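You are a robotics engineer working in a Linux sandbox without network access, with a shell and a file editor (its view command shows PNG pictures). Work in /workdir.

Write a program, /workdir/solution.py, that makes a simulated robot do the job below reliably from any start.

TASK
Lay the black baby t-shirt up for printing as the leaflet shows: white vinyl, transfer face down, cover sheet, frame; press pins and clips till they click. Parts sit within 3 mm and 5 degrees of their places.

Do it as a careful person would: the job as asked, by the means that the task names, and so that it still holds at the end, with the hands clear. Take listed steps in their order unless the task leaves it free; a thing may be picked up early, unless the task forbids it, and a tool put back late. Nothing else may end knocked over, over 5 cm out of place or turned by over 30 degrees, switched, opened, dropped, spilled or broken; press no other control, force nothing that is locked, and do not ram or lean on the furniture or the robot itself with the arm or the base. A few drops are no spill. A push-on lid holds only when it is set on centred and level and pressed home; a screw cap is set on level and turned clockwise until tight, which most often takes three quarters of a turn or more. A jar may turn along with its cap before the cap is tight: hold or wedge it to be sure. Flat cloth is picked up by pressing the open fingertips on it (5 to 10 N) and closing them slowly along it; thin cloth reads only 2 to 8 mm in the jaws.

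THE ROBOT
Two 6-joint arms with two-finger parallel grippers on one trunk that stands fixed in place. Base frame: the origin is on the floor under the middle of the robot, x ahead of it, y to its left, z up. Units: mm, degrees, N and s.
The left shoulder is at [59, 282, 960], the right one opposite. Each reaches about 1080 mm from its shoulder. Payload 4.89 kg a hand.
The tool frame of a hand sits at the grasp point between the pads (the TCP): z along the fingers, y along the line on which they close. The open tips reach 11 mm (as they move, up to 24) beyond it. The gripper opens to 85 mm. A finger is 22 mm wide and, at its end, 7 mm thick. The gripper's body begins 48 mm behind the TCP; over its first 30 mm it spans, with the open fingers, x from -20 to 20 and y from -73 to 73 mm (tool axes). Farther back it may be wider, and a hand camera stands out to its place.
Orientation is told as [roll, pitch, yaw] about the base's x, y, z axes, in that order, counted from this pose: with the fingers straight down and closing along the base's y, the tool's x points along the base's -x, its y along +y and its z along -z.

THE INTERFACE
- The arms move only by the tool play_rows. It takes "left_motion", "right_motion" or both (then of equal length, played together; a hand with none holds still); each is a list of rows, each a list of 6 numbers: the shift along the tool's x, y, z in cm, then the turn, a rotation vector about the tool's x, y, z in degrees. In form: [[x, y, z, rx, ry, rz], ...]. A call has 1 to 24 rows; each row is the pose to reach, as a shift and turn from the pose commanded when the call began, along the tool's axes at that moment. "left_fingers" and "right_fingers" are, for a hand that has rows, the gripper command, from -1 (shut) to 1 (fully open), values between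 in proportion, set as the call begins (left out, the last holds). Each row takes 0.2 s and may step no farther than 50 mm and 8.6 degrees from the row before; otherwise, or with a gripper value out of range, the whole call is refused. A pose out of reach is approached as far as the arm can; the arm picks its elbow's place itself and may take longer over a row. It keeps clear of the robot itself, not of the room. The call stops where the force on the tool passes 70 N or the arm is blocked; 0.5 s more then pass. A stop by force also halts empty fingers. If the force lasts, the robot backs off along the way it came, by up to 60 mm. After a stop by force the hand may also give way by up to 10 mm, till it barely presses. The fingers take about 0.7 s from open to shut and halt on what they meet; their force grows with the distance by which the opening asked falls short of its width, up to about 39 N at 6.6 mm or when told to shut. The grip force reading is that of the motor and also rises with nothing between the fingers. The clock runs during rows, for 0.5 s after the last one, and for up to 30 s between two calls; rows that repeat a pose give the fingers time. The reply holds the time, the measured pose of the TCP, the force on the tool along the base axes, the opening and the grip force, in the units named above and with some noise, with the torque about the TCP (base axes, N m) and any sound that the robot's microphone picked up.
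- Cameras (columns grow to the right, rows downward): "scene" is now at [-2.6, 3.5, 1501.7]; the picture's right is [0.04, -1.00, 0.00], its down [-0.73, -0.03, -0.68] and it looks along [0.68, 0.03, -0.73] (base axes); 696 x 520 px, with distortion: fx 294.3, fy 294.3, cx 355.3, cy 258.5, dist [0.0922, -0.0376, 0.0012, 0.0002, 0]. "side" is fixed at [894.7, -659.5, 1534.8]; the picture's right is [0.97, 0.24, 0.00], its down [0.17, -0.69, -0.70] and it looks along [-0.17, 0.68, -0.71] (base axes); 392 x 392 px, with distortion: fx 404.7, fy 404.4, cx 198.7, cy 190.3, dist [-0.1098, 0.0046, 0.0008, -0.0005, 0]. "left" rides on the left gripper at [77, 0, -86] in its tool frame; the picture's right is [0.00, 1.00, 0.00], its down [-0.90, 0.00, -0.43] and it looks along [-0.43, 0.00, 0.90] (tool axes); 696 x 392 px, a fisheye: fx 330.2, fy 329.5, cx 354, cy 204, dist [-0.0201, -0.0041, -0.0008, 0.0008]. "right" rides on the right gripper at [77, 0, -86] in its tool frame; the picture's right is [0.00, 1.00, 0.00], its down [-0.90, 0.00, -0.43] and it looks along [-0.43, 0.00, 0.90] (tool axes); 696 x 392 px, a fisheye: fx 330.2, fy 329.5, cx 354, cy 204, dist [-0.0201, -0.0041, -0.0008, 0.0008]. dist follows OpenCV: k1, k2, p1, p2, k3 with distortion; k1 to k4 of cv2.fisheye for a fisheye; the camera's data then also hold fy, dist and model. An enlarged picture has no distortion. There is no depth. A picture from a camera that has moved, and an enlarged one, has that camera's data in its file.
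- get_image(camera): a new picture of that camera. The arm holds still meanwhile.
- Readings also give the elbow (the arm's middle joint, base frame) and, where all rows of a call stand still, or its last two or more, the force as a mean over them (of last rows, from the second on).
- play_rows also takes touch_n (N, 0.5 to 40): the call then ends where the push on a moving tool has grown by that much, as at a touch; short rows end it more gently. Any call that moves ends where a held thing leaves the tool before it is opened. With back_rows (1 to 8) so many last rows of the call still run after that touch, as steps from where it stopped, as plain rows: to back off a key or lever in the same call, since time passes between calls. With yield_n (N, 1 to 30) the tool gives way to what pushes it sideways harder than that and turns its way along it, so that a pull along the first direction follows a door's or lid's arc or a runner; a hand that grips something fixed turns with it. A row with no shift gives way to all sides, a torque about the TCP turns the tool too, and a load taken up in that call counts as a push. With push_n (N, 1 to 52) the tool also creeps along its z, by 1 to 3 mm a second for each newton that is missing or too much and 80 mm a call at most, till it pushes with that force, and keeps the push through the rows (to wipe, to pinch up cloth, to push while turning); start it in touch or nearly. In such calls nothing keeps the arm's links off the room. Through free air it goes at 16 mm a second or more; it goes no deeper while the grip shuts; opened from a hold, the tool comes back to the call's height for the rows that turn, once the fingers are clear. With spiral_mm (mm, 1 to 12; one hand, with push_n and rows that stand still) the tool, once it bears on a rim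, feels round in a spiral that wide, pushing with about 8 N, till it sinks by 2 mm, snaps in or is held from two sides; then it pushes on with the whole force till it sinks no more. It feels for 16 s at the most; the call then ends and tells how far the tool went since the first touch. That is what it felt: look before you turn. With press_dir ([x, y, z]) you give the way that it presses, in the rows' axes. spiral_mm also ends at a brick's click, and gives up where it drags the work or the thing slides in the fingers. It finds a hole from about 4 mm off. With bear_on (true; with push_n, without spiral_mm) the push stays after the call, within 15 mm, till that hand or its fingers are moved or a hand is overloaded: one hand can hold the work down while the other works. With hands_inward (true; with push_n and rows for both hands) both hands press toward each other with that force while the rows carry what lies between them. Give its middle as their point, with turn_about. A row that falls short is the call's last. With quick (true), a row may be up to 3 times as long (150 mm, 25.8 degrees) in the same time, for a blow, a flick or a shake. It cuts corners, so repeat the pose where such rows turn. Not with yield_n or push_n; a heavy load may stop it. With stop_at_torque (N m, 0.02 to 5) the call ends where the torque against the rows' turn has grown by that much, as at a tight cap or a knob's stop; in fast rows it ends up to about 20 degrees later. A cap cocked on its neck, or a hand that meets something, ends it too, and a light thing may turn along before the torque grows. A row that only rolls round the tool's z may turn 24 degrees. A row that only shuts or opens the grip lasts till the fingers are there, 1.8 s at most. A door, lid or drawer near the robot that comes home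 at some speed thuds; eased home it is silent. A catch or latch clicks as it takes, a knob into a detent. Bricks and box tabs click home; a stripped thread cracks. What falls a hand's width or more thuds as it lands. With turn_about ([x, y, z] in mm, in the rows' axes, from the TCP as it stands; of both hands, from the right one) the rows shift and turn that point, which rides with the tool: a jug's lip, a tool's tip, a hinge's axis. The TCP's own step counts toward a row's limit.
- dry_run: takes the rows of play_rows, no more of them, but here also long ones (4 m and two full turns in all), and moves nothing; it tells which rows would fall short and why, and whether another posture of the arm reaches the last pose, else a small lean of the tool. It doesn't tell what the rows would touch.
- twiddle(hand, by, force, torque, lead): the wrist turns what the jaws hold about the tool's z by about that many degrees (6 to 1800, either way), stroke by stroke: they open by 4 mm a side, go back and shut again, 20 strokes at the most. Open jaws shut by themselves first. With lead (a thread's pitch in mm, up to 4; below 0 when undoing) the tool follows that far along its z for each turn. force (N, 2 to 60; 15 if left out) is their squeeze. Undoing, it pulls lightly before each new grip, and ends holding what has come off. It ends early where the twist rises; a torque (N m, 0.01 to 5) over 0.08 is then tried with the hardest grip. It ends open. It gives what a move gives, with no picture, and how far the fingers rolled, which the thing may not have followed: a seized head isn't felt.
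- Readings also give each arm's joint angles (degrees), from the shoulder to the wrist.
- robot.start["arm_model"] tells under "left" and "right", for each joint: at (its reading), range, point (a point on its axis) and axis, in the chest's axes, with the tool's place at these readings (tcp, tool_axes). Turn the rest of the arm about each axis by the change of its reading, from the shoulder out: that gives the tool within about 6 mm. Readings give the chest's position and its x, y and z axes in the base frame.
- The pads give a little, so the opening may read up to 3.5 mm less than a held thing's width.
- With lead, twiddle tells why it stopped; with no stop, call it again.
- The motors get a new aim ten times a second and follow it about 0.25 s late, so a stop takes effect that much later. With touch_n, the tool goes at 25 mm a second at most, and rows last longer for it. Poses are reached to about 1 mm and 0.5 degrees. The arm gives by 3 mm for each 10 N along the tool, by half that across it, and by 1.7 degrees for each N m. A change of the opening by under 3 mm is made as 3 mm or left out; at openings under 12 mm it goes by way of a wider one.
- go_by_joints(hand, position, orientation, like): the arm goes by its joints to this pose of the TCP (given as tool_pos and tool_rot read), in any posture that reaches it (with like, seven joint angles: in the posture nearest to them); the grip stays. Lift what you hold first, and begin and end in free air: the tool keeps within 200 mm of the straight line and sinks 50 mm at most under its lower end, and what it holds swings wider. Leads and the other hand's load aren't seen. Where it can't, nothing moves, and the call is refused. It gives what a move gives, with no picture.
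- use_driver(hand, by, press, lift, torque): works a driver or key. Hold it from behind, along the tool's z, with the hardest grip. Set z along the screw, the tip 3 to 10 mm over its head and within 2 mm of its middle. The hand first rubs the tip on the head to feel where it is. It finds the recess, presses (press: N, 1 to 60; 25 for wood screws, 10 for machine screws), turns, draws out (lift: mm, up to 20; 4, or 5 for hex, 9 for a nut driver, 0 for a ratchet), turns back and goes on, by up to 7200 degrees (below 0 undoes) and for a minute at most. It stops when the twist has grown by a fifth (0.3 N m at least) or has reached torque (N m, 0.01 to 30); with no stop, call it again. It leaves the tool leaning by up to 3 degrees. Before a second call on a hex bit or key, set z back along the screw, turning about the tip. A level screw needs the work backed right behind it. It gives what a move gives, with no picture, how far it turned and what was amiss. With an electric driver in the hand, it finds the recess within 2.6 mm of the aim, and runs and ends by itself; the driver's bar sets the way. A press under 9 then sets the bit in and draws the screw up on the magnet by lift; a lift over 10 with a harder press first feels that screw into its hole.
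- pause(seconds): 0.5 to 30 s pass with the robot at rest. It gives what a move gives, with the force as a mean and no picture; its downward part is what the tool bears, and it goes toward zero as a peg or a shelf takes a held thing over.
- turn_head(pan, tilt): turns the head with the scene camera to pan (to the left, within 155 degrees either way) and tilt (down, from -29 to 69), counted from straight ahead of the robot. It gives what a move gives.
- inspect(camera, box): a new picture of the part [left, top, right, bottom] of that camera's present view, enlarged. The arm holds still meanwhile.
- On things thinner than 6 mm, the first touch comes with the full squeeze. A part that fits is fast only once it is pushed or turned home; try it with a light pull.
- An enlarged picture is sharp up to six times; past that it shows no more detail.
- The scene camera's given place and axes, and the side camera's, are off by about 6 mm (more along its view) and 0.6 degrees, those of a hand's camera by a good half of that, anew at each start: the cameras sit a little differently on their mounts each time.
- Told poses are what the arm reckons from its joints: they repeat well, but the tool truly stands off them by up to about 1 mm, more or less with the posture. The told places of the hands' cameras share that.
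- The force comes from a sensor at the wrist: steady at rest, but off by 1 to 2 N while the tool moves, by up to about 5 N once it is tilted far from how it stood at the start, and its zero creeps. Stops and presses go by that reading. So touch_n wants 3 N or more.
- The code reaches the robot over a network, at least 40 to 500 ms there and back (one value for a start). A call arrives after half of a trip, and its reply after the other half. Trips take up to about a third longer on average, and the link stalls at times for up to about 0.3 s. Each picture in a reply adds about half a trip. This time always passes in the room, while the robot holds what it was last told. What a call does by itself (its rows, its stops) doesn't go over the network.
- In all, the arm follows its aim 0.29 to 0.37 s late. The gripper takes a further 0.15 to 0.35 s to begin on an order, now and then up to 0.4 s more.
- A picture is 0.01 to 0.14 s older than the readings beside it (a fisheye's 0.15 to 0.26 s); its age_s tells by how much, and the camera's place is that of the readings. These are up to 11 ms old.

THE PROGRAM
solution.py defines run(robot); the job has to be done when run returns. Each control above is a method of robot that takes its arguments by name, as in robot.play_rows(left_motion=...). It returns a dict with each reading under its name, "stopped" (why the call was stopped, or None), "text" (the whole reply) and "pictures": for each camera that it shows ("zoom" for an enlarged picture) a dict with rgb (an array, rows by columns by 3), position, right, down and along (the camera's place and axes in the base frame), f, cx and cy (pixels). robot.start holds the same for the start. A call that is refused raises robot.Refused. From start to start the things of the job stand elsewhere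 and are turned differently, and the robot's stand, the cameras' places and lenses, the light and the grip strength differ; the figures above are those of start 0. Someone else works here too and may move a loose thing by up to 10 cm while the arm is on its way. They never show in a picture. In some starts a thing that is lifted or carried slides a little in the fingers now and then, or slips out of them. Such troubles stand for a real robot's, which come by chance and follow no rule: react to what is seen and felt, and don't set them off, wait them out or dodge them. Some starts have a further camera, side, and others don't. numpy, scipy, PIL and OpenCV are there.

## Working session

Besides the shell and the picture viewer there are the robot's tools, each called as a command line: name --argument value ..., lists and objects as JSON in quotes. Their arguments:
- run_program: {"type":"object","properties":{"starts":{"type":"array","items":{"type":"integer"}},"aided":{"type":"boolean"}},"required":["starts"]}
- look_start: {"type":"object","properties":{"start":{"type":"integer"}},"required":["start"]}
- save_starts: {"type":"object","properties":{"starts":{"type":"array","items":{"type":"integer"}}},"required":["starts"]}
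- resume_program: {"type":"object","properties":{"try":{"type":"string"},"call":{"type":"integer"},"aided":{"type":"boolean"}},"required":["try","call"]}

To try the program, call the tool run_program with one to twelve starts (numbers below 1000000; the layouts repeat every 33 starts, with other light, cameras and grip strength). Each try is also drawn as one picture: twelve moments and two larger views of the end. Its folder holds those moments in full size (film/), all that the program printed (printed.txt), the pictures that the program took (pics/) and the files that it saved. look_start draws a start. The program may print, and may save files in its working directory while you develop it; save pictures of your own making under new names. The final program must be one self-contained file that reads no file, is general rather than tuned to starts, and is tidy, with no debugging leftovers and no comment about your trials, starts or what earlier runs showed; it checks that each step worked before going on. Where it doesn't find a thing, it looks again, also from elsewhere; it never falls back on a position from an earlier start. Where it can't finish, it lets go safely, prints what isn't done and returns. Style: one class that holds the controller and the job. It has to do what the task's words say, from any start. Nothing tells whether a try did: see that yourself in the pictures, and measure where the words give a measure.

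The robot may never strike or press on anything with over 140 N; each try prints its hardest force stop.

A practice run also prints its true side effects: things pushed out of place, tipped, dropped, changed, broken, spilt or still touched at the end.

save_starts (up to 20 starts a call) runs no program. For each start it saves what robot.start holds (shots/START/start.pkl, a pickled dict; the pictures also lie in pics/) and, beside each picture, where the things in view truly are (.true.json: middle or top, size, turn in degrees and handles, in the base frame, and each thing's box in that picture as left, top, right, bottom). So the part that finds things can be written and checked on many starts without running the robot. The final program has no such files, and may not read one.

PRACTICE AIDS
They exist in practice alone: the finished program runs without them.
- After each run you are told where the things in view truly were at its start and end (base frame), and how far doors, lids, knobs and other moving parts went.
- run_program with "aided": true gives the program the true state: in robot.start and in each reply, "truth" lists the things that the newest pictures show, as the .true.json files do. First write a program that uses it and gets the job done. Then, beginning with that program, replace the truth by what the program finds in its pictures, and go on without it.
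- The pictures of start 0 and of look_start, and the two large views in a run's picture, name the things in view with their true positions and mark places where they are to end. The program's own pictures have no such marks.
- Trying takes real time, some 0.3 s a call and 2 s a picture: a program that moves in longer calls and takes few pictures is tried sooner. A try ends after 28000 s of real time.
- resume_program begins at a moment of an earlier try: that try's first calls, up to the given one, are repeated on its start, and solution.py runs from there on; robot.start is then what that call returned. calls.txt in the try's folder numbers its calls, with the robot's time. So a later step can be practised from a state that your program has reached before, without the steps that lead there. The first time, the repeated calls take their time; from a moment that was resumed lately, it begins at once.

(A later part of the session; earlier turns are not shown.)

```bash
cd /workdir; cat src/55_spot.py
```

```text
    # ------------------------------------------------------------------ finding the parts

    def screens(self, *without, margin=0.0):
        """The solids that may hide a thing: the furniture and all other things."""
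        rows = self.clutter(*without)
        rows[:, 12:15] += margin
        return np.vstack([self.furniture, rows])

    def table_plan(self, views, near, span, step, screens, height=0.0):
        """A plan view of the table's top round a point, or of all of it."""
        middle = self.table[:3, 3] if near is None else np.r_[near[:2], self.table[2, 3]]
        grid, tones, seen = self.plan_view(views, middle + (0, 0, height), self.TABLE_HALF if near is None else span,
                                           step, screens)
        inside = np.abs(self.apply(np.linalg.inv(self.table), grid)[..., :2]) < np.subtract(self.TABLE_HALF, 2)
        return grid, tones, seen & inside.all(2)

    def colour_evidence(self, name, tones):
        """1 where tones have a flat part's colour, else -1."""
        return np.float32(2 * self.coloured(tones, "red" if name == "pad" else name) - 1)

    def flat_guesses(self, name, views, near, screens, height):
        """How well a flat part's shape in its colour matches a plan view, and the poses that this suggests."""
        grid, tones, seen = self.table_plan(views, near, 230, 2.0, screens, height)
        part = self.FLAT[name]
        plates = part["plates"] if name == "frame" else part["plates"][:1]
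        patches = [(-1, self.grown(plate, 8)) for plate in plates] + [(1, plate) for plate in plates]
        if name in ("vinyl", "transfer"):
            patches.append((0, (-35, 35, -35, 35)))
        if name == "shirt":
            patches = [(weight, self.grown(self.CLOTH, by)) for weight, by in ((-1, 16), (0, 8), (1, 0))]
        middle = np.mean([box[2:] for _, box in patches])
        centred = [(weight, np.subtract(box, [0, 0, middle, middle])) for weight, box in patches]
        score, rough = self.match(grid, seen * self.colour_evidence(name, tones), centred, range(0, 180, 3))
        turns = {"shirt": (0, 90, 180, 270), "frame": (0,)}.get(name, (0, 180))
        return score, [rough @ self.level(0, 0, 0, turn) @ self.level(0, -middle, 0) for turn in turns]

    def best_views(self, views, pose, count):
        """The pictures that show the place of a flat part best."""
        around = self.patch(pose, (-105, 105, -105, 105))[None]
        return sorted(views, key=lambda view: -self.sample(view, around)[1].mean() ** 2 * view["f"]
                      / np.linalg.norm(view["told"][:3, 3] - pose[:3, 3]) ** 2)[:count]

    def spot_flat(self, name, views, near=None):
        """The pose of a flat part that lies on the table, or None."""
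        screens, height = self.screens(name), 7.0 if name == "shirt" else 1.0
        score, guesses = self.flat_guesses(name, views, near, screens, height)
        if score < 0.3:
            return None
        views = self.best_views(views, guesses[0], 1)
        doubt = [3, 3, 0.5, 0.02, 0.02, 2]
        fits = [self.fit(views, name, self.raised(guess, -height), doubt, (4.5, 3, 2, 1.5), screens)
                for guess in guesses]
        pose, share = max(fits, key=lambda fit: fit[1] + self.tab_seen(name, views[0], fit[0]))
        return pose if share > (0.2 if name == "shirt" else 0.4) else None

    def seek_flat(self, name, views, near=None):
        """The pose of a flat part that may lie aslant and on other things, or None."""
        score, guesses = max((self.flat_guesses(name, [view], near, self.furniture, height)
                              for view in views for height in (5.0, 35.0)), key=lambda guess: guess[0])
        if score < 0.25:
            return None
        views = self.best_views(views, guesses[0], 3)
        stains = [dict(view, tones=self.colour_evidence(name, view["tones"] - self.wood_tone(view))) for view in views]
        starts = [self.sift(stains, name, guess) for guess in guesses] + [self.spot_flat(name, views, near)]
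        fits = [self.fit(views, name, start, [3, 3, 3, 3, 3, 2], (5, 3, 2, 1.2, 1), self.furniture)
                for start in starts if start is not None]
        merits = [4 * share + np.mean([self.tab_seen(name, view, pose) for view in views]) for pose, share in fits]
        pose, share = fits[np.argmax(merits)]
        self.say("seek", name, round(score, 2), [(round(fit[1], 2), np.mean([self.tab_seen(name, view, fit[0]) for view in views]).round(2).item()) for fit in fits], self.show(pose))
        if self.tilt_of(pose) < 1.5 and pose[2, 3] < self.table[2, 3] + 1.5:
            pose = self.level(*pose[:2, 3], self.table[2, 3], self.yaw_of(pose))
        return pose if share > 0.35 else None

    def sift(self, stains, name, pose):
        """Narrows random poses round a rough one down to where a flat part's outline encloses its colour."""
        part = self.FLAT[name]
        plates, top = ((self.CLOTH[:4],), 7.0) if name == "shirt" else (part["plates"], part["thick"])
        rim = self.rim(plates, (), 7.0)
        offsets = np.array([-7, -2.5, 2.5, 7])
        points = (rim[:, None, :2] + offsets[:, None] * rim[:, None, 2:]).reshape(-1, 2)
        points, signs = np.c_[points, np.full(len(points), top)], np.tile(-np.sign(offsets), len(rim))
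        random = np.random.default_rng(0)
        mean, spread = np.zeros(6), np.diag([10, 10, 16, 11, 11, 6.0]) ** 2
        for _ in range(14):
            moves = random.multivariate_normal(mean, spread, 300)
            turns = Rotation.from_rotvec(moves[:, 3:], degrees=True).as_matrix()
            placed = self.apply(pose, points @ turns.transpose(0, 2, 1) + moves[:, None, :3])
            scores = sum(np.prod(self.sample(stain, placed), axis=0) @ signs for stain in stains)
            scores -= np.maximum(self.table[2, 3] - 4 - placed[..., 2], 0).sum(1)
            best = moves[np.argsort(-scores)[:30]]
            mean, spread = best.mean(0), 0.7 * np.cov(best.T) + 0.3 * spread
        return pose @ self.pose(mean[:3], mean[3:])

    def tab_seen(self, name, view, pose):
        """How well a picture bears out the tab's place: by its hue, or by the edges of the shirt's board."""
        if name == "shirt":
            own, pixels, normals, strength = self.trace(view, name, pose, 2.0, ())
            error = np.abs(np.sum((self.project(view, self.apply(pose, own))[0] - pixels) * normals, axis=1))
            jutting = (np.abs(own[:, 0]) > 64) | (own[:, 1] > 96)
            return np.sum(strength[jutting] * (error[jutting] < 2)) / max(jutting.sum(), 1)
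        x, y, turn, width, _, top = self.FLAT[name]["tabs"][0]
        across, up = np.meshgrid(np.linspace(-0.4, 0.4, 5) * width, np.linspace(0.1, 0.8, 4) * top)
        tones, seen = self.sample(view, self.apply(pose @ self.level(x, y, 0, turn), np.dstack([across, 0 * up, up])))
        hue = np.array(self.COLOURS["red" if name == "pad" else name][:2])
        return np.mean(np.where(seen, (tones - self.wood_tone(view))[..., :2] @ hue > 0.4 * hue @ hue, 0.5))

    def spot_block(self, views):
        """The pose of the wooden pin block, by its two dark holes, or None."""
        screens = self.screens("block", margin=3.0)
        best = (0.3, None)
        for view in views:
            grid, tones, seen = self.table_plan([view], None, None, 1.5, screens, self.BLOCK[5])
            dark = cv2.morphologyEx(tones[..., 2], cv2.MORPH_BLACKHAT, np.ones((9, 9), np.uint8))
            count, _, stats, centres = cv2.connectedComponentsWithStats(np.uint8(seen & (dark > 0.5)))
            holes = [grid[0, 0] + 1.5 * np.r_[centres[i], 0] for i in range(1, count)
                     if stats[i, 4] > 6 and stats[i, 2:4].max() < 10]
            for one, other in itertools.combinations(holes, 2):
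                if abs(np.linalg.norm(one - other) - 2 * self.BLOCK_HOLES[1][0]) < 4:
                    rough = self.level(*(one + other)[:2] / 2, self.table[2, 3],
                                       np.degrees(np.arctan2(*(one - other)[1::-1])))
                    pose, share = self.fit([view], "block", rough, [2, 2, 0.5, 0.02, 0.02, 3], (3, 1.5), screens)
                    best = max(best, (share, pose), key=lambda option: option[0])
        return best[1]

    def sighted(self, view, point, height):
        """The point under what a picture shows at a height before a given point."""
        eye = self.camera(view)[:3, 3]
        return point + (eye - point) * (1, 1, 0) * height / (eye[2] - point[2])

    @staticmethod
    def likeness(kind, tones, seen, on_table):
        """How much a plan view is like a clip's red or a pin's bare metal, which elsewhere shows only by contrast."""
        if kind == "clip":
            return tones[..., 0] / 0.7
        if on_table:
            like = (tones[..., 1] - tones[..., 0] / 2) / 0.22
        else:
            contrast = tones - (cv2.medianBlur(np.uint8(np.clip(tones * 60 + 128, 0, 255)), 31) - 127.5) / 60
            like = np.hypot(np.linalg.norm(contrast[..., :2], axis=2), np.maximum(contrast[..., 2], 0) * 0.7) / 0.2
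        return cv2.morphologyEx(np.float32(like * seen), cv2.MORPH_TOPHAT, np.ones((21, 21), np.uint8))

    def pin_scores(self, view, poses, screens):
        """For each of some like poses of a pin, the share of its outline that is an edge with calm beyond it."""
        eye = self.camera(view)[:3, 3]
        middle = poses[len(poses) // 2]
        own_eye = self.apply(np.linalg.inv(middle), eye)
        edges = np.vstack([self.outline("pin", own_eye), self.collar_edges(own_eye, self.ROUND["pin"])])
        edges = edges[~self.screened(eye, self.apply(middle, edges[:, :3]), screens)]
        if len(edges) < 30:
            return np.zeros(len(poses))
        samples = []
        for offset in (-0.3, 0.3, 0.9, 1.5):
            points = np.einsum("nij,kj->nki", poses[:, :3, :3], edges[:, :3] + offset * edges[:, 3:6])
            samples.append(self.sample(view, points + poses[:, None, :3, 3]))
        edge, beyond = (np.linalg.norm(samples[i][0] - samples[i + 1][0], axis=2) for i in (0, 2))
        seen = samples[0][1] & samples[3][1]
        return np.sum(seen * (edge - beyond) / (edge + beyond + 0.04), axis=1) / np.maximum(seen.sum(1), 60)

    def fit_pin(self, view, pose, screens, widely=True):
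        """Fits a lying pin to a picture; returns its pose and its score."""
        lying = self.resting("pin")
        for spans, counts in [((4.2, 3, 6), (13, 13, 9))] * widely + [((0.8, 0.6, 1.6), (7, 7, 7))]:
            moves = [self.level(along, aside, 0, turn) for along, aside, turn in itertools.product(
                *[np.linspace(-span, span, count) for span, count in zip(spans, counts)])]
            poses = pose @ np.linalg.inv(lying) @ np.array(moves) @ lying
            scores = self.pin_scores(view, poses, screens)
            pose = poses[scores.argmax()]
        return pose, scores.max()

    def poise_pin(self, views, pose, screens):
        """Narrows random poses of a pin, also aslant, down to what several pictures show; returns it and its score."""
        lying, random = self.resting("pin"), np.random.default_rng(0)
        frame, origin = pose @ np.linalg.inv(lying), self.platen[views[0]["hand"]]
        mean, spread = np.zeros(5), np.diag([2, 1.5, 2.5, 8, 3.0]) ** 2
        for _ in range(9):
            moves = random.multivariate_normal(mean, spread, 250)
            moves[len(moves) // 2] = mean
            poses = frame @ np.array([self.pose(move[:3], (0, *move[3:])) for move in moves]) @ lying
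            scores = np.mean([self.pin_scores(view, self.platen[view["hand"]] @ np.linalg.inv(origin) @ poses, screens)
                              for view in views], axis=0)
            best = moves[np.argsort(-scores)[:20]]
            mean, spread = best.mean(0), 0.7 * np.cov(best.T) + 0.3 * spread
        return poses[scores.argmax()], scores.max()

    def collar_seen(self, view, pose):
        """How much more the pin's look changes along it at its collar than at the like place near its tip."""
        eye = self.apply(np.linalg.inv(pose), self.camera(view)[:3, 3])
        side = np.array([-eye[1], eye[0], 0]) / np.hypot(*eye[:2])
        aside, along = np.meshgrid(np.arange(-6.5, 6.6, 0.5), np.arange(7.5, 19.6, 0.5))
        changes = []
        for station in (along, self.PIN_LENGTH - along):
            tones, seen = self.sample(view, self.apply(pose, aside[..., None] * side + station[..., None] * [0, 0, 1]))
            tones = cv2.blur(tones, (3, 1))
            changes.append(np.mean(np.linalg.norm(tones[2:] - tones[:-2], axis=2) * seen[2:] * seen[:-2]))
        return changes[0] / (changes[1] + 0.002)

    def bore_seen(self, view, pose):
        """How clearly a picture shows the dark bore in a clip's foot; below 0 if it should and doesn't."""
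        eye = self.apply(np.linalg.inv(pose), self.camera(view)[:3, 3])
        ring = np.exp(1j * np.linspace(0, 2 * np.pi, 12, endpoint=False)) * np.array([[1.5], [5.5]])
        tones, seen = self.sample(view, self.apply(pose, np.dstack([ring.real, ring.imag, 0 * ring.real])))
        inner, outer = np.median(tones[..., 2], axis=1)
        return seen.all() * max(-eye[2] / np.linalg.norm(eye) - 0.15, 0) * np.clip((outer - inner) / 0.15 - 1, -1, 1)

    def fit_clip(self, views, under, screens, slack=0.05):
        """Fits a clip, however it lies, over a point whose height has this slack; returns its pose and its share."""
        doubt = [5, 5, slack, 0.02, 0.02]
        pose, share = self.fit(views, "clip", self.level(*under), doubt + [0.02], (5, 3, 1.5, 1), screens)
        for heading in range(0, 180, 30) if share < 0.75 else ():
            lying = self.fit(views, "clip", self.level(*under, heading) @ self.resting("clip on its side"),
                             doubt + [15], (5, 3, 2, 1.5, 1), screens)
            if lying[1] > share + 0.1 * (pose[2, 2] > 0.7):
                pose, share = lying
        return self.footed(views, pose), share

    def footed(self, views, pose):
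        """A clip's pose, turned end for end if the pictures show its bore at the other end."""
        ends = (pose, pose @ self.resting("clip upside down"))
        self.say("   clip", self.show(pose), [[round(self.bore_seen(view, end), 2).item() for view in views] for end in ends])
        return max(ends, key=lambda end: sum(self.bore_seen(view, end) for view in views))

    def floors(self):
        """The faces of other things on which a pin or clip may lie: their heights over the table and their solids."""
        rows = self.clutter()
        rows = rows[(rows[:, 8] > 0.99) & (rows[:, 12:14].min(1) > 7) & (rows[:, 15] == 0)]
        tops = np.round(rows[:, 11] + rows[:, 14] - self.table[2, 3], 1)
        return [(top, rows[tops == top]) for top in np.unique(tops)]

    def screens_over(self, height, *without):
        """The solids that may hide a pin or clip that lies at a height over the table."""
        rows = self.screens(*without, margin=1.5)
        tops = rows[:, 11] + np.sum(np.abs(rows[:, 6:9]) * rows[:, 12:15], axis=1)
        return rows[tops > self.table[2, 3] + height + 9] if height else rows

    def spot_small(self, kind, view, without, near=None, span=60, height=0.0, faces=None):
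        """Pins or clips in one picture that lie on the table, or at a height on these faces, as (merit, pose)."""
        screens = self.screens_over(height, *without)
        grid, tones, seen = self.table_plan([view], near, span, 1.0, (), height)
        seen &= ~self.shadowed(self.camera(view)[:3, 3], grid, screens)
        if height:
            seen &= self.gaps(np.dstack([grid, np.zeros(seen.shape)]), faces) < 6
        if seen.sum() < 100:
            return []
        evidence = seen * np.clip(4 * self.likeness(kind, tones, seen, not height) - 2, -1, 1)
        heat = cv2.GaussianBlur(np.float32(evidence > 0), (0, 0), 4)
        found = []
        for _ in range(8):
            _, peak, _, (column, row) = cv2.minMaxLoc(heat)
            if peak < 0.35:
                break
            part = np.s_[max(row - 42, 0):row + 43, max(column - 42, 0):column + 43]
            cv2.circle(heat, (column, row), 14, 0, -1)
            if kind == "clip":
                under = self.sighted(view, grid[row, column], self.CLIP_HEIGHT / 2)
                pose, share = self.fit_clip([view], under, screens)
                if share > 0.4:
                    found.append((share * peak, pose))
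                continue
            merit, rough = self.match(grid[part], evidence[part], self.PIN_PATCHES, range(0, 180, 4))
            core = np.abs(self.apply(np.linalg.inv(rough), grid)[..., :2] / (22, 2.5)).max(2) < 1
            heat[cv2.dilate(np.uint8(core), np.ones((11, 11))) > 0] = 0
            self.say("   pin", height, round(merit, 2), round(evidence[core].mean(), 2), rough[:3, 3])
            if merit > 0.55 and evidence[core].mean() > 0.3:
                under = self.sighted(view, rough[:3, 3], 6.5)
                fits = [self.fit_pin(view, self.level(*under, self.yaw_of(rough) + turn) @ self.resting(kind), screens)
                        for turn in (0, 180)]
                found.append((merit, max(fits, key=lambda fit: fit[1] * self.collar_seen(view, fit[0]))[0]))
        return found

    def spot_plain(self, name, view, near, span):
        """The pose of a pin that clearly lies, or a clip that clearly stands, on the bare table, or None."""
        kind = self.kind(name)
        for merit, pose in sorted(self.spot_small(kind, view, (name,), near, span), key=lambda option: -option[0]):
            if kind == "pin" and self.collar_seen(view, pose) > 1.5:
                return pose
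            if self.posture(name, pose) == "clip" and merit > 0.62:
                return pose
        return None

    def weigh_pin(self, views, pose, match, screens, on_table):
        """Refines a pin seen in the first picture; returns its pose and a merit, over 1 if the others bear it out."""
        if self.collar_seen(views[0], pose) < (1.5 if on_table else 1.2):
            return pose, 0.0
        if on_table:
            own = self.fit_pin(views[0], pose, screens, widely=False)[1]
            return pose, (match + own + max(self.fit_pin(view, pose, screens)[1] for view in views[1:])) / 1.3
        poised, score = self.poise_pin(views, pose, screens)
        return poised if abs(self.tilt_of(poised) - self.tilt_of(pose)) > 6 else pose, score / 0.36

    def seek_small(self, name, views, near=None, span=60):
        """The pose of a pin or clip that lies anywhere and anyhow, as several pictures bear it out, or None."""
        kind, best = self.kind(name), (1.0, None)
        for (height, faces), view in itertools.product([(0.0, None)] + self.floors(), views):
            screens = self.screens_over(height, name)
            for match, pose in self.spot_small(kind, view, (name,), near, span, height, faces):
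                middle = self.middle(name, pose)
                others = [other for other in views
                          if other is not view and self.sample(other, middle[None, None])[1].all()]
                if not others:
                    continue
                if kind == "pin":
                    pose, merit = self.weigh_pin([view, *others], pose, match, screens, not height)
                else:
                    under = np.r_[middle[:2], self.table[2, 3] + height]
                    pose, share = self.fit_clip([view, *others], under, screens, 2.0)
                    merit = share / 0.45
                self.say("   cand", height, round(merit, 2), middle)
                best = max(best, (merit, pose), key=lambda option: option[0])
        return best[1]

    def middle(self, name, pose):
        """The middle of a thing."""
        kind = self.kind(name)
        if kind in self.ROUND:
            return self.apply(pose, (0, 0, self.ROUND[kind][-1][0] / 2))
        return self.apply(pose, (0, np.mean(self.FLAT[kind]["plates"][0][2:]) if kind in ("pad", "shirt") else 0, 0))

    def take_stock(self, views):
        """Finds the parts that aren't laid yet; returns the names of those not found."""
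        before = {name: self.things.pop(name) for name in self.loose() + ["block"] if name in self.things}
        for name in [name for name in self.loose() if name in self.FLAT]:
            pose = self.spot_flat(name, views)
            if pose is not None:
                self.things[name] = pose
        for kind in ("clip", "pin"):
            found = [item for view in views for item in self.spot_small(kind, view, ())]
            names, taken = self.loose(kind), []
            for _, pose in sorted(found, key=lambda item: -item[0]):
                middle = self.middle(kind, pose)
                if names and all(np.linalg.norm(middle - other) > 12 for other in taken):
                    taken.append(middle)
                    self.things[names.pop(0)] = pose
        for name in sorted(set(self.loose()) - set(self.things), key=lambda name: (name not in self.FLAT, name)):
            pose = (self.seek_flat if name in self.FLAT else self.seek_small)(name, views)
            if pose is not None:
                self.things[name] = pose
        block = self.spot_block(views)
        if block is not None:
            self.things["block"] = block
        missing = [name for name in self.loose() if name not in self.things]
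        for name, pose in before.items():
            if self.kind(name) not in self.ROUND:
                self.things.setdefault(name, pose)
        return missing
```

```bash
cd /workdir; cat src/40_see.py src/50_find.py
```

```text
    # ------------------------------------------------------------------ pictures

    def picture(self, hand, points=None):
        """An enlarged picture from a hand's camera that takes in these points, or its whole view."""
        box = [0, 0, 696, 392]
        if points is not None:
            lens = self.lenses[hand]
            rays = self.apply(np.linalg.inv(self.tool(hand) @ self.LENS @ self.lens_error[hand]), points)
            aside = np.maximum(np.hypot(rays[:, 0], rays[:, 1]), 1e-6)
            pixels = rays[:, :2] * (lens["f"] * np.arctan2(aside, rays[:, 2]) / aside)[:, None]
            pixels += [lens["cx"], lens["cy"]]
            middle = np.clip((pixels.min(0) + pixels.max(0)) / 2, [60, 20], [636, 372])
            half = max(np.abs(pixels - middle).max(), 58)
            wide = min(half, 250)
            middle[0] = np.clip(middle[0], wide, 696 - wide)
            high = min(half, middle[1], 392 - middle[1])
            box = [int(v) for v in (*(middle - [wide, high]), *(middle + [wide, high]))]
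        view = self.enlarged(hand, box)
        told = view["told"]
        told[:3, 3] = self.tool(hand)[:3, 3] + told[:3, :3] @ self.LENS[:3, :3].T @ self.LENS[:3, 3]
        view["fingers"] = self.finger_mask(view, self.tool(hand), self.opening(hand))
        return view

    def enlarged(self, camera, box):
        """A new picture of a part of a camera's view, with the camera's told pose."""
        shot = self.call(self.robot.inspect, camera=camera, box=box)["pictures"]["zoom"]
        told = self.pose(shot["position"])
        told[:3, :3] = Rotation.from_matrix(np.array([shot["right"], shot["down"], shot["along"]]).T).as_matrix()
        return dict(hand=camera, told=told, f=shot["f"], centre=np.array([shot["cx"], shot["cy"]]),
                    tones=self.tones(shot["rgb"]), fingers=np.zeros(shot["rgb"].shape[:2], np.uint8))

    @staticmethod
    def tones(rgb):
        logs = np.log(cv2.GaussianBlur(np.asarray(rgb, np.float32), (0, 0), 0.8) + 4)
        return np.dstack([logs[..., 0] - logs[..., 1], logs[..., 2] - logs[..., 1], logs.mean(2)])

    def camera(self, view):
        """The camera's pose for a picture, corrected for its mount."""
        return view["told"] @ self.lens_error[view["hand"]]

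    def project(self, view, points, camera=None):
        """Pixels and depths of points."""
        camera = self.camera(view) if camera is None else camera
        rays = (points - camera[:3, 3]) @ camera[:3, :3]
        depth = np.maximum(rays[..., 2], 1.0)
        return rays[..., :2] / depth[..., None] * view["f"] + view["centre"], depth

    def sample(self, view, points):
        """Tones at a 2-D array of points, and which of them the picture shows."""
        pixels = self.project(view, points)[0].astype(np.float32)
        size = np.array(view["tones"].shape[1::-1])
        inside = np.all((pixels > 2) & (pixels < size - 3), axis=-1)
        pixels = np.clip(pixels, -9, 2000)
        tones = cv2.remap(view["tones"], pixels[..., 0], pixels[..., 1], cv2.INTER_LINEAR)
        hidden = cv2.remap(view["fingers"], pixels[..., 0], pixels[..., 1], cv2.INTER_NEAREST)
        return tones, inside & (hidden == 0)

    def finger_mask(self, view, tool, opening):
        """Where the hand's own gripper covers the picture."""
        mask = np.zeros(view["tones"].shape[:2], np.uint8)
        balls = self.gripper(opening)
        balls = balls[(balls[:, 0] < 50) & (balls[:, 2] > -100)]
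        camera = self.camera(view)
        ring = np.linspace(0, 2 * np.pi, 12, endpoint=False)
        for centre, radius in zip(self.apply(tool, balls[:, :3]), balls[:, 3] + 1.8):
            ray = (centre - camera[:3, 3]) / np.linalg.norm(centre - camera[:3, 3])
            first = np.cross(ray, camera[:3, 0])
            first /= np.linalg.norm(first)
            rim = centre + radius * (np.outer(np.cos(ring), first) + np.outer(np.sin(ring), np.cross(ray, first)))
            cv2.fillConvexPoly(mask, np.clip(self.project(view, rim)[0], -9000, 9000).astype(np.int32), 1)
        return mask

    @staticmethod
    def screened(eye, points, solids):
        """Which points lie behind one of the solids, seen from the eye."""
        solids = np.reshape(solids, (-1, 16))
        turns, half = solids[:, :9].reshape(-1, 3, 3), solids[:, None, 12:15]
        start = (eye - solids[:, None, 9:12]) @ turns
        way = (points - eye) @ turns + 1e-9
        near, far = (-half - start) / way, (half - start) / way
        enter, leave = np.minimum(near, far).max(2), np.maximum(near, far).min(2)
        return np.any((enter < leave - 0.002) & (enter < 0.99) & (leave > 0), axis=0)

    @staticmethod
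    def shadowed(eye, grid, solids):
        """The same for a level grid of points."""
        mask = np.zeros(grid.shape[:2], np.uint8)
        origin, step = grid[0, 0], grid[0, 1, 0] - grid[0, 0, 0]
        for row in solids:
            corners = (list(itertools.product((-1, 1), repeat=3)) * row[12:15]) @ row[:9].reshape(3, 3).T + row[9:12]
            if corners[:, 2].max() > origin[2] - 2 and corners[:, 2].min() < eye[2]:
                drop = eye[2] - np.clip(corners[:, 2:], origin[2], eye[2] - 10)
                cast = eye[:2] + (corners[:, :2] - eye[:2]) * (eye[2] - origin[2]) / drop
                cv2.fillConvexPoly(mask, cv2.convexHull(np.round((cast - origin[:2]) / step).astype(np.int32)), 1)
        return mask > 0

    def plan_view(self, views, middle, half, step, screens=()):
        """The pictures redrawn from above on a level plane: points, tones and what is seen."""
        xs, ys = (np.arange(-int(h / step), int(h / step) + 1) * step for h in np.broadcast_to(half, 2))
        grid = np.dstack([*np.meshgrid(xs, ys), np.zeros((len(ys), len(xs)))]) + middle
        tones = np.zeros(grid.shape, np.float32)
        best = np.zeros(grid.shape[:2])
        for view in views:
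            colours, seen = self.sample(view, grid)
            eye = self.camera(view)[:3, 3]
            seen &= ~self.shadowed(eye, grid, screens)
            worth = seen * view["f"] / np.linalg.norm(grid - eye, axis=2) ** 3
            better = worth > best
            tones[better] = (colours - self.wood_tone(view))[better]
            best = np.maximum(best, worth)
        return grid, tones, best > 0

    def wood_tone(self, view):
        """The table's tone in a picture, which stands for its light and colour cast."""
        if "wood" not in view:
            tones = view["tones"][::6, ::6].reshape(-1, 3)
            known = self.wood.get(view["hand"])
            view["wood"] = (self.commonest(tones, self.WOOD, (0.2, 0.12, 0.08, 0.05)) if known is None
                            else self.commonest(tones, known, (0.1, 0.05, 0.05)))
        return view["wood"]

    @staticmethod
    def commonest(tones, tone, widths):
        """The commonest tone whose hue lies near a given one."""
        for width in widths:
            near = np.linalg.norm(tones[:, :2] - tone[:2], axis=1) < width
            if near.mean() > 0.03:
                tone = np.r_[np.median(tones[near, :2], axis=0), np.percentile(tones[near, 2], 60)]
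        return np.array(tone)

    def coloured(self, tones, *names):
        """Where the nearest of the known colours is one of those named."""
        known = np.array(list(self.COLOURS.values()), np.float32)
        distance = np.sum(((tones[..., None, :] - known) * np.float32([1, 1, 0.35])) ** 2, axis=-1)
        return np.array([self.kind(colour) in names for colour in self.COLOURS])[distance.argmin(-1)]

    def match(self, grid, evidence, patches, yaws):
        """The level pose at which patches (weight, box), drawn in turn, agree best with the evidence."""
        step = grid[0, 1, 0] - grid[0, 0, 0]
        corners = [np.array([(x0, y0), (x1, y0), (x1, y1), (x0, y1)], float) for _, (x0, x1, y0, y1) in patches]
        pad = int(np.linalg.norm(np.vstack(corners), axis=1).max() / step) + 2
        padded = np.pad(evidence.astype(np.float32), pad)
        best = (-np.inf, None)
        for yaw in yaws:
            stencil = np.zeros((2 * pad + 1, 2 * pad + 1), np.float32)
            turn = self.level(0, 0, 0, yaw)[:2, :2]
            for (weight, _), points in zip(patches, corners):
                cv2.fillConvexPoly(stencil, np.round((points @ turn.T / step + pad) * 16).astype(np.int32),
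                                   weight, shift=4)
            _, score, _, (column, row) = cv2.minMaxLoc(cv2.matchTemplate(padded, stencil, cv2.TM_CCORR))
            score /= np.abs(stencil).sum()
            if score > best[0]:
                best = (score, self.level(*grid[row, column], yaw))
        return best

    @staticmethod
    @functools.cache
    def rim(plates, holes, step):
        """Points (x, y, outward x, outward y) on the outline of joined plates and their holes."""
        points = []
        for x0, x1, y0, y1 in plates:
            xs = np.linspace(x0 + 1.2, x1 - 1.2, int((x1 - x0) / step) + 1)
            ys = np.linspace(y0 + 1.2, y1 - 1.2, int((y1 - y0) / step) + 1)
            points += [(x, y, 0, out) for x in xs for y, out in ((y0, -1), (y1, 1))]
            points += [(x, y, out, 0) for y in ys for x, out in ((x0, -1), (x1, 1))]
        points = [(x, y, nx, ny) for x, y, nx, ny in points
                  if not any(x0 < x + nx < x1 and y0 < y + ny < y1 for x0, x1, y0, y1 in plates)]
        ring = np.linspace(0, 2 * np.pi, 20, endpoint=False)
        points += [(x + r * np.cos(a), y + r * np.sin(a), -np.cos(a), -np.sin(a)) for x, y, r in holes for a in ring]
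        return np.array(points, float)

    @classmethod
    def plate_edges(cls, eye, plates, holes, bottom, top, step=2.5):
        """Rows (point, outward, along) on the outline that plates show to an eye."""
        x, y, nx, ny = cls.rim(tuple(plates), tuple(holes), step).T
        facing = (eye[0] - x) * nx + (eye[1] - y) * ny > 0
        return np.c_[x, y, np.where(facing, bottom, top), nx, ny, 0 * x, -ny, nx, 0 * x]

    @classmethod
    def tab_edges(cls, eye, tab):
        """The same for the upright of a tab."""
        x, y, turn, width, gauge, top = tab
        frame = cls.level(x, y, 0, turn)
        own_eye = cls.apply(np.linalg.inv(frame), eye)
        back = -np.sign(own_eye[1]) * gauge / 2
        rows = [(at, back, top, 0, 0, 1, 1, 0, 0) for at in np.arange(1 - width / 2, width / 2, 2)]
        rows += [(s * width / 2, back if s * own_eye[0] > width / 2 else -back, z, s, 0, 0, 0, 0, 1)
                 for s in (-1, 1) for z in np.arange(7, top, 2)]
        rows = np.array(rows).reshape(-1, 3, 3) @ frame[:3, :3].T
        return rows.reshape(-1, 9) + np.r_[frame[:3, 3], np.zeros(6)]

    @staticmethod
    def turned_edges(eye, profile):
        """The same for a round part with a profile of (height, radius)."""
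        up = np.array([0, 0, 1.0])
        sight = eye - up * profile[-1][0] / 2
        sight /= np.linalg.norm(sight)
        side = np.cross(up, sight) / np.hypot(*sight[:2])
        rows = []
        for (z0, r0), (z1, r1) in zip(profile, profile[1:]):
            count = int((z1 - z0) * np.hypot(*sight[:2]))
            for share, s in itertools.product((np.arange(count) + 0.5) / max(count, 1), (-1, 1)):
                along = s * (r1 - r0) * side + (z1 - z0) * up
                rows.append(np.r_[s * (r0 + share * (r1 - r0)) * side + (z0 + share * (z1 - z0)) * up,
                                  s * side, along / np.linalg.norm(along)])
        for (z, radius), end in ((profile[0], -1), (profile[-1], 1)):
            for angle in np.linspace(0.3, np.pi - 0.3, int(2.5 * radius)):
                radial = np.cos(angle) * side - np.sign(end * sight[2]) * np.sin(angle) * np.cross(side, up)
                along = np.cross(up, radial)
                outward = np.cross(sight, along)
                outward *= np.sign(outward @ (radial + end * up)) / np.linalg.norm(outward)
                rows.append(np.r_[radius * radial + z * up, outward, along])
        return np.array(rows)

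    @staticmethod
    def collar_edges(eye, profile):
        """The same for the near half of each step in such a profile."""
        toward = np.arctan2(eye[1], eye[0]) + np.linspace(-1.2, 1.2, 15)
        ring = np.c_[np.cos(toward), np.sin(toward), 0 * toward]
        return np.vstack([np.c_[max(r0, r1) * ring + (0, 0, z0), np.tile((0, 0, np.sign(r0 - r1)), (len(ring), 1)),
                                np.cross((0, 0, 1), ring)]
                          for (z0, r0), (z1, r1) in zip(profile, profile[1:]) if z0 == z1])

    def outline(self, name, eye):
        """The edges by which a thing's pose is measured, seen from an eye in the thing's frame."""
        kind = self.kind(name)
        if kind in self.ROUND:
            return self.turned_edges(eye, self.ROUND[kind])
        if kind == "platen":
            return np.vstack([self.plate_edges(eye, [self.PLATEN], [], -12.0, 0.0, 4.0),
                              self.plate_edges(eye, [], [(x, y, 4.0) for x, y in self.PIN_HOLES], 0.0, 0.0)])
        if kind == "block":
            return np.vstack([self.plate_edges(eye, [self.BLOCK[:4]], [], *self.BLOCK[4:]),
                              self.plate_edges(eye, [], self.BLOCK_HOLES, self.BLOCK[5], self.BLOCK[5])])
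        part = self.FLAT[kind]
        edges = np.vstack([self.plate_edges(eye, part["plates"], part["holes"], 0.0, part["thick"])]
                          + [self.tab_edges(eye, tab) for tab in part["tabs"]])
        if kind == "pad" and self.held and self.held["name"] == name:
            across = self.held["hold"].grip[:3, 1]
            edges[:, :3] -= self.PAD_SQUASH * np.outer((edges[:, :3] - (*part["tabs"][0][:2], 0)) @ across, across)
        return edges

    def trace(self, view, name, pose, window, screens):
        """Seeks each edge point along its normal: own points, pixels found, their normals and strengths."""
        eye = self.camera(view)[:3, 3]
        edges = self.outline(name, self.apply(np.linalg.inv(pose), eye))
        own = edges[:, :3]
        points = self.apply(pose, own)
        outward, along = edges[:, 3:6] @ pose[:3, :3].T, edges[:, 6:] @ pose[:3, :3].T
        pixel = np.median(np.linalg.norm(points - eye, axis=1)) / view["f"]
        step = max(0.6 * pixel, window / 30)
        offsets = np.arange(-int(window / step) - 3, int(window / step) + 4) * step
        strip = points[:, None] + offsets[None, :, None] * outward[:, None]
        samples = [self.sample(view, strip + side * along[:, None]) for side in (-0.5, 0, 0.5)]
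        tones = np.mean([tones for tones, _ in samples], axis=0)
        tones *= [1, 1, 0 if self.kind(name) in self.ROUND else 0.5]
        seen = samples[1][1].all(1) & ~self.screened(eye, points, screens)
        if self.kind(name) in self.FLAT:
            seen &= ~self.screened(eye, points, self.shape(name, pose)[len(self.FLAT[name]["plates"]):])
        slope = np.linalg.norm(tones[:, 3:] + tones[:, 2:-1] - tones[:, 1:-2] - tones[:, :-3], axis=2) / 2
        places = offsets[1:-2] + step / 2
        peak = (slope[:, 1:-1] >= slope[:, :-2]) & (slope[:, 1:-1] >= slope[:, 2:])
        worth = peak * np.sqrt(slope[:, 1:-1]) * np.exp(-0.7 * (places[1:-1] / window) ** 2)
        index, each = worth.argmax(1) + 1, np.arange(len(own))
        before, strength, after = slope[each, index - 1], slope[each, index], slope[each, index + 1]
        fine = np.clip(0.5 * (after - before) / np.maximum(2 * strength - before - after, 1e-6), -0.5, 0.5)
        found = points + (places[index] + fine * step)[:, None] * outward
        pixels = self.project(view, found)[0]
        tangent = self.project(view, found + along)[0] - pixels
        normals = tangent[:, ::-1] * [1, -1] / np.maximum(np.linalg.norm(tangent, axis=1), 1e-9)[:, None]
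        strength = np.clip((strength - 0.02) / 0.04, 0, 1) * peak.any(1)
        return own[seen], pixels[seen], normals[seen], strength[seen]

    def fit(self, views, name, pose, doubt, windows=(5, 3, 1.5, 1), screens=(), axes=None, calibrate=False):
        """Fits a thing's edges to pictures, from a pose with this doubt about each of its six freedoms.

        These are counted in the given axes, else in level ones at the thing's middle. Returns the
        pose and the share of the edges in view that lie where it puts them. With calibrate, the
        error of the camera's mount is fitted too.
        """
        hand = views[0]["hand"]
        doubt = np.r_[doubt, [4, 4, 5, 0.4, 0.4, 0.4] if calibrate else []]
        axes = self.level(*self.middle(name, pose)) if axes is None else axes
        first, change = np.linalg.inv(axes) @ pose, np.zeros(len(doubt))
        if calibrate:
            change[6:] = self.twist(self.lens_error[hand])
        share = 0.0
        for window in windows:
            traces = [self.trace(view, name, pose, window, screens) for view in views]
            strength = np.concatenate([trace[3] for trace in traces])
            if strength.sum() < 12:
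                return pose, 0.0

            def misfit(values):
                placed, errors = axes @ self.pose(values[:3], values[3:6]) @ first, []
                for view, (own, pixels, normals, _) in zip(views, traces):
                    camera = view["told"] @ self.pose(values[6:9], values[9:]) if calibrate else None
                    at, depth = self.project(view, self.apply(placed, own), camera)
                    errors.append(np.sum((at - pixels) * normals, axis=1) * depth / view["f"])
                return np.concatenate(errors)

            errors = misfit(change)
            slopes = np.stack([(misfit(change + 0.01 * unit) - errors) / 0.01 for unit in np.eye(len(doubt))], 1)
            move = np.zeros(len(doubt))
            for scale in np.geomspace(window / 2, max(window / 8, 0.2), 8):
                weight = strength / (1 + ((errors + slopes @ move) / scale) ** 2) ** 2
                normal = slopes.T @ (slopes * weight[:, None]) + np.diag(doubt ** -2.0)
                move = np.linalg.solve(normal, -slopes.T @ (weight * errors) - change / doubt ** 2)
            change += move
            pose = axes @ self.pose(change[:3], change[3:6]) @ first
            if calibrate:
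                self.lens_error[hand] = self.pose(change[6:9], change[9:])
            pixel = max(np.linalg.norm(self.camera(v)[:3, 3] - pose[:3, 3]) / v["f"] for v in views)
            share = float(np.mean((np.abs(misfit(change)) < max(0.5, 0.8 * pixel)) & (strength > 0.3)))
        return pose, share

    # ------------------------------------------------------------------ finding the workplace

    def viewpoints(self, hand, points, distances, asides=((-14, 0), (2, 0)), leans=(-25, -10, 5, 20), rolls=(0,)):
        """Free tool poses whose camera faces the points, and the share of the points that each sees."""
        target = points.mean(0)
        heading = np.degrees(np.arctan2(target[1] - 420 * self.SIDE[hand], target[0] - 60))
        poses = []
        for yaw, lean, roll, distance, (down, right) in itertools.product(
                range(-90, 91, 30), leans, rolls, distances, asides):
            pose = self.tool_pose((0, 0, 0), heading + yaw, lean, roll)
            camera = pose @ self.LENS
            ray = camera[:3, :3] @ np.r_[np.tan(np.radians([right, down])), 1]
            poses.append(self.shifted(pose, target - distance * ray / np.linalg.norm(ray) - camera[:3, 3]))
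        poses = np.array(poses)
        poses = poses[poses[:, 2, 3] > self.table[2, 3] + 115]
        poses = poses[self.room(hand, poses, 85.0) > 12]
        balls = self.gripper(85.0)
        balls = balls[(balls[:, 0] < 50) & (balls[:, 3] > 3)]
        centres = self.apply(np.linalg.inv(self.LENS), balls[:, :3])
        screens = np.vstack([self.furniture, self.shape("platen", self.things["platen"])[:1]])
        shares = []
        for camera in poses @ self.LENS:
            rays = self.apply(np.linalg.inv(camera), points)
            rays /= np.linalg.norm(rays, axis=1, keepdims=True)
            covered = np.sum(centres ** 2, 1) - (rays @ centres.T) ** 2 < (balls[:, 3] + 3) ** 2
            inside = (rays[:, 2] > 0.66) & (rays[:, 1] > -0.62)
            shares.append(np.mean(inside & ~covered.any(1) & ~self.screened(camera[:3, 3], points, screens)))
        return poses, np.array(shares)

    def look(self, points, hands=HANDS, distance=260.0, unlike=(), along=np.zeros(3)):
        """A picture of the points from above, or aslant along a level axis, and not from near earlier ones."""
        options = []
        for hand in hands:
            poses, shares = self.viewpoints(hand, points, (distance, distance * 1.25))
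            for pose, share in zip(poses, shares):
                eye = (pose @ self.LENS)[:3, 3]
                sight = eye - points.mean(0)
                wanted = np.sign(sight @ along) * along + (0, 0, 1)
                slant = np.degrees(np.arctan2(np.linalg.norm(np.cross(sight, wanted)), sight @ wanted))
                way = self.twist(np.linalg.inv(self.tool(hand)) @ pose)
                cost = 150 * (1 - share) + slant + 0.1 * np.linalg.norm(sight)
                cost += 0.02 * np.linalg.norm(way[:3]) + 0.04 * np.linalg.norm(way[3:])
                cost += sum(max(0.0, 130 - np.linalg.norm(eye - view["told"][:3, 3])) for view in unlike)
                options.append((cost, hand, pose))
        for _, hand, pose in sorted(options, key=lambda option: option[0])[:12]:
            if self.route(hand, self.tool(hand), pose, 85.0) is not None:
                self.travel(hand, pose, 85.0)
                return self.picture(hand, points)
        raise self.Setback("there is no place to look from")

    def patch(self, pose, box, count=5):
        """A grid of points over a box (x0, x1, y0, y1) in a pose's frame."""
        xs, ys = np.meshgrid(np.linspace(*box[:2], count), np.linspace(*box[2:], count))
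        return self.apply(pose, np.c_[xs.ravel(), ys.ravel(), np.zeros(count ** 2)])

    @staticmethod
    def grown(box, by):
        return (box[0] - by, box[1] + by, box[2] - by, box[3] + by)

    def spot_platen(self, view):
        """The rough pose of the platen in a wide picture, or None."""
        view["wood"] = np.zeros(3)
        grid, tones, seen = self.plan_view([view], (800, 0, self.TABLE_HEIGHT + self.PLATEN_HEIGHT), (330, 420), 3.0)
        tones -= self.commonest(tones[seen], self.WOOD, (0.25, 0.15, 0.1, 0.06))
        evidence = seen * (1.0 * self.coloured(tones, "platen", "shirt") - self.coloured(tones, "table"))
        score, platen = self.match(grid, evidence, [(-1, self.grown(self.PLATEN, 28)), (1, self.PLATEN)],
                                   range(-135, -44, 3))
        if score < 0.6:
            return None
        return self.fit([view], "platen", platen, [8, 8, 0.1, 0.1, 0.1, 4], (10, 7, 5))[0]

    def set_platen(self, platen):
        """Notes the platen's pose and, from it, that of the table to which it is fixed."""
        self.things["platen"] = platen
        table = platen @ self.level(*self.TABLE_FROM_PLATEN)
        table[2, 3] = platen[2, 3] - self.PLATEN_HEIGHT
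        self.set_table(table)

    def find_workplace(self):
        """Looks over the room with the head, the hands held aside, then measures the platen with each hand."""
        for hand in self.HANDS:
            self.line(hand, self.raised(self.tool(hand), max(0.0, 1050 - self.tool(hand)[2, 3])), 85.0)
        for pan, tilt in ((0, 45), (-12, 52), (12, 38), (0, 58)):
            with contextlib.suppress(self.Setback):
                for hand in self.HANDS:
                    self.park(hand)
                self.note(self.call(self.robot.turn_head, pan=pan, tilt=tilt))
                platen = self.spot_platen(self.enlarged("scene", [168, 80, 528, 440]))
                if platen is not None:
                    self.set_platen(platen)
                    if all(self.calibrate(hand) for hand in ("right", "left")):
                        return
        raise self.Setback("the platen was not found")

    def calibration_poses(self, hand, count=7):
        """Views of the platen that between them tell the most about the camera's mount."""
        corners = self.patch(self.things["platen"], self.grown(self.PLATEN, 6), 3)
        poses, shares = self.viewpoints(hand, corners, (215, 300), ((-14, 0), (-8, 18), (-8, -18)),
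                                        (-28, -8, 12, 28), (-18, 0, 18))
        poses = poses[shares >= min(0.99, np.sort(shares)[-3 * count])]
        slopes = []
        for camera in poses @ self.LENS:
            rays = self.apply(np.linalg.inv(camera), corners)
            rows = []
            for ray, corner in zip(rays, corners - corners.mean(0)):
                for aside in np.linalg.svd(ray[None])[2][1:]:
                    outer = camera[:3, :3] @ aside
                    rows.append(np.r_[outer, np.cross(corner, outer)[2] / 57.3, aside, np.cross(ray, aside) / 57.3])
            slopes.append(np.array(rows).T @ np.array(rows))
        known = np.diag(np.array([20, 20, 20, 5, 4, 4, 5, 0.4, 0.4, 0.4]) ** -2.0)
        chosen = []
        for _ in range(count):
            gains = np.linalg.slogdet(known + np.array(slopes))[1]
            gains[chosen] = -np.inf
            chosen.append(int(gains.argmax()))
            known = known + slopes[chosen[-1]]
        return sorted(poses[chosen], key=lambda pose: self.yaw_of(pose @ self.DOWN))

    def calibrate(self, hand):
        """Measures the platen as this arm reckons it, together with the error of its camera's mount."""
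        rough = self.things["platen"]
        views = []
        for pose in self.calibration_poses(hand):
            if self.route(hand, self.tool(hand), pose, 85.0) is not None:
                self.travel(hand, pose, 85.0)
                views.append(self.picture(hand, self.patch(rough, self.grown(self.PLATEN, 25))))
        self.wood[hand] = np.median([self.wood_tone(view) for view in views], axis=0)
        rough = self.level(*rough[:3, 3], self.yaw_of(rough))
        grid, tones, seen = self.plan_view(views, rough[:3, 3], 190, 2.0)
        evidence = seen * (2.0 * self.coloured(tones, "platen", "shirt") - 1)
        rough = self.match(grid, evidence, [(-1, self.grown(self.PLATEN, 15)), (1, self.PLATEN)],
                           self.yaw_of(rough) + np.arange(-4, 5, 2))[1]
        platen, share = self.fit(views, "platen", rough, [15, 15, 4, 0.05, 0.05, 4], (10, 7, 4, 3, 2, 1.2, 1.2),
                                 calibrate=True)
        self.say('calibrated', hand, round(share, 2), platen[:3, 3])
        if share < 0.6 or len(views) < 4:
            return False
        self.platen[hand] = self.level(*platen[:3, 3], self.yaw_of(platen))
        self.set_platen(self.platen[hand])
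        return True

    def survey(self, unlike=()):
        """Pictures of the whole table top."""
        regions = {"left": [(-300, -20, 20, 349), (-20, 260, 60, 349), (-300, -120, -150, 150)],
                   "right": [(-60, 166, -150, 150), (-60, 166, -349, -60), (-300, -20, -349, -20)]}
        return [self.look(self.patch(self.table, box), (hand,), 310.0, unlike)
                for hand, boxes in regions.items() for box in boxes]
```

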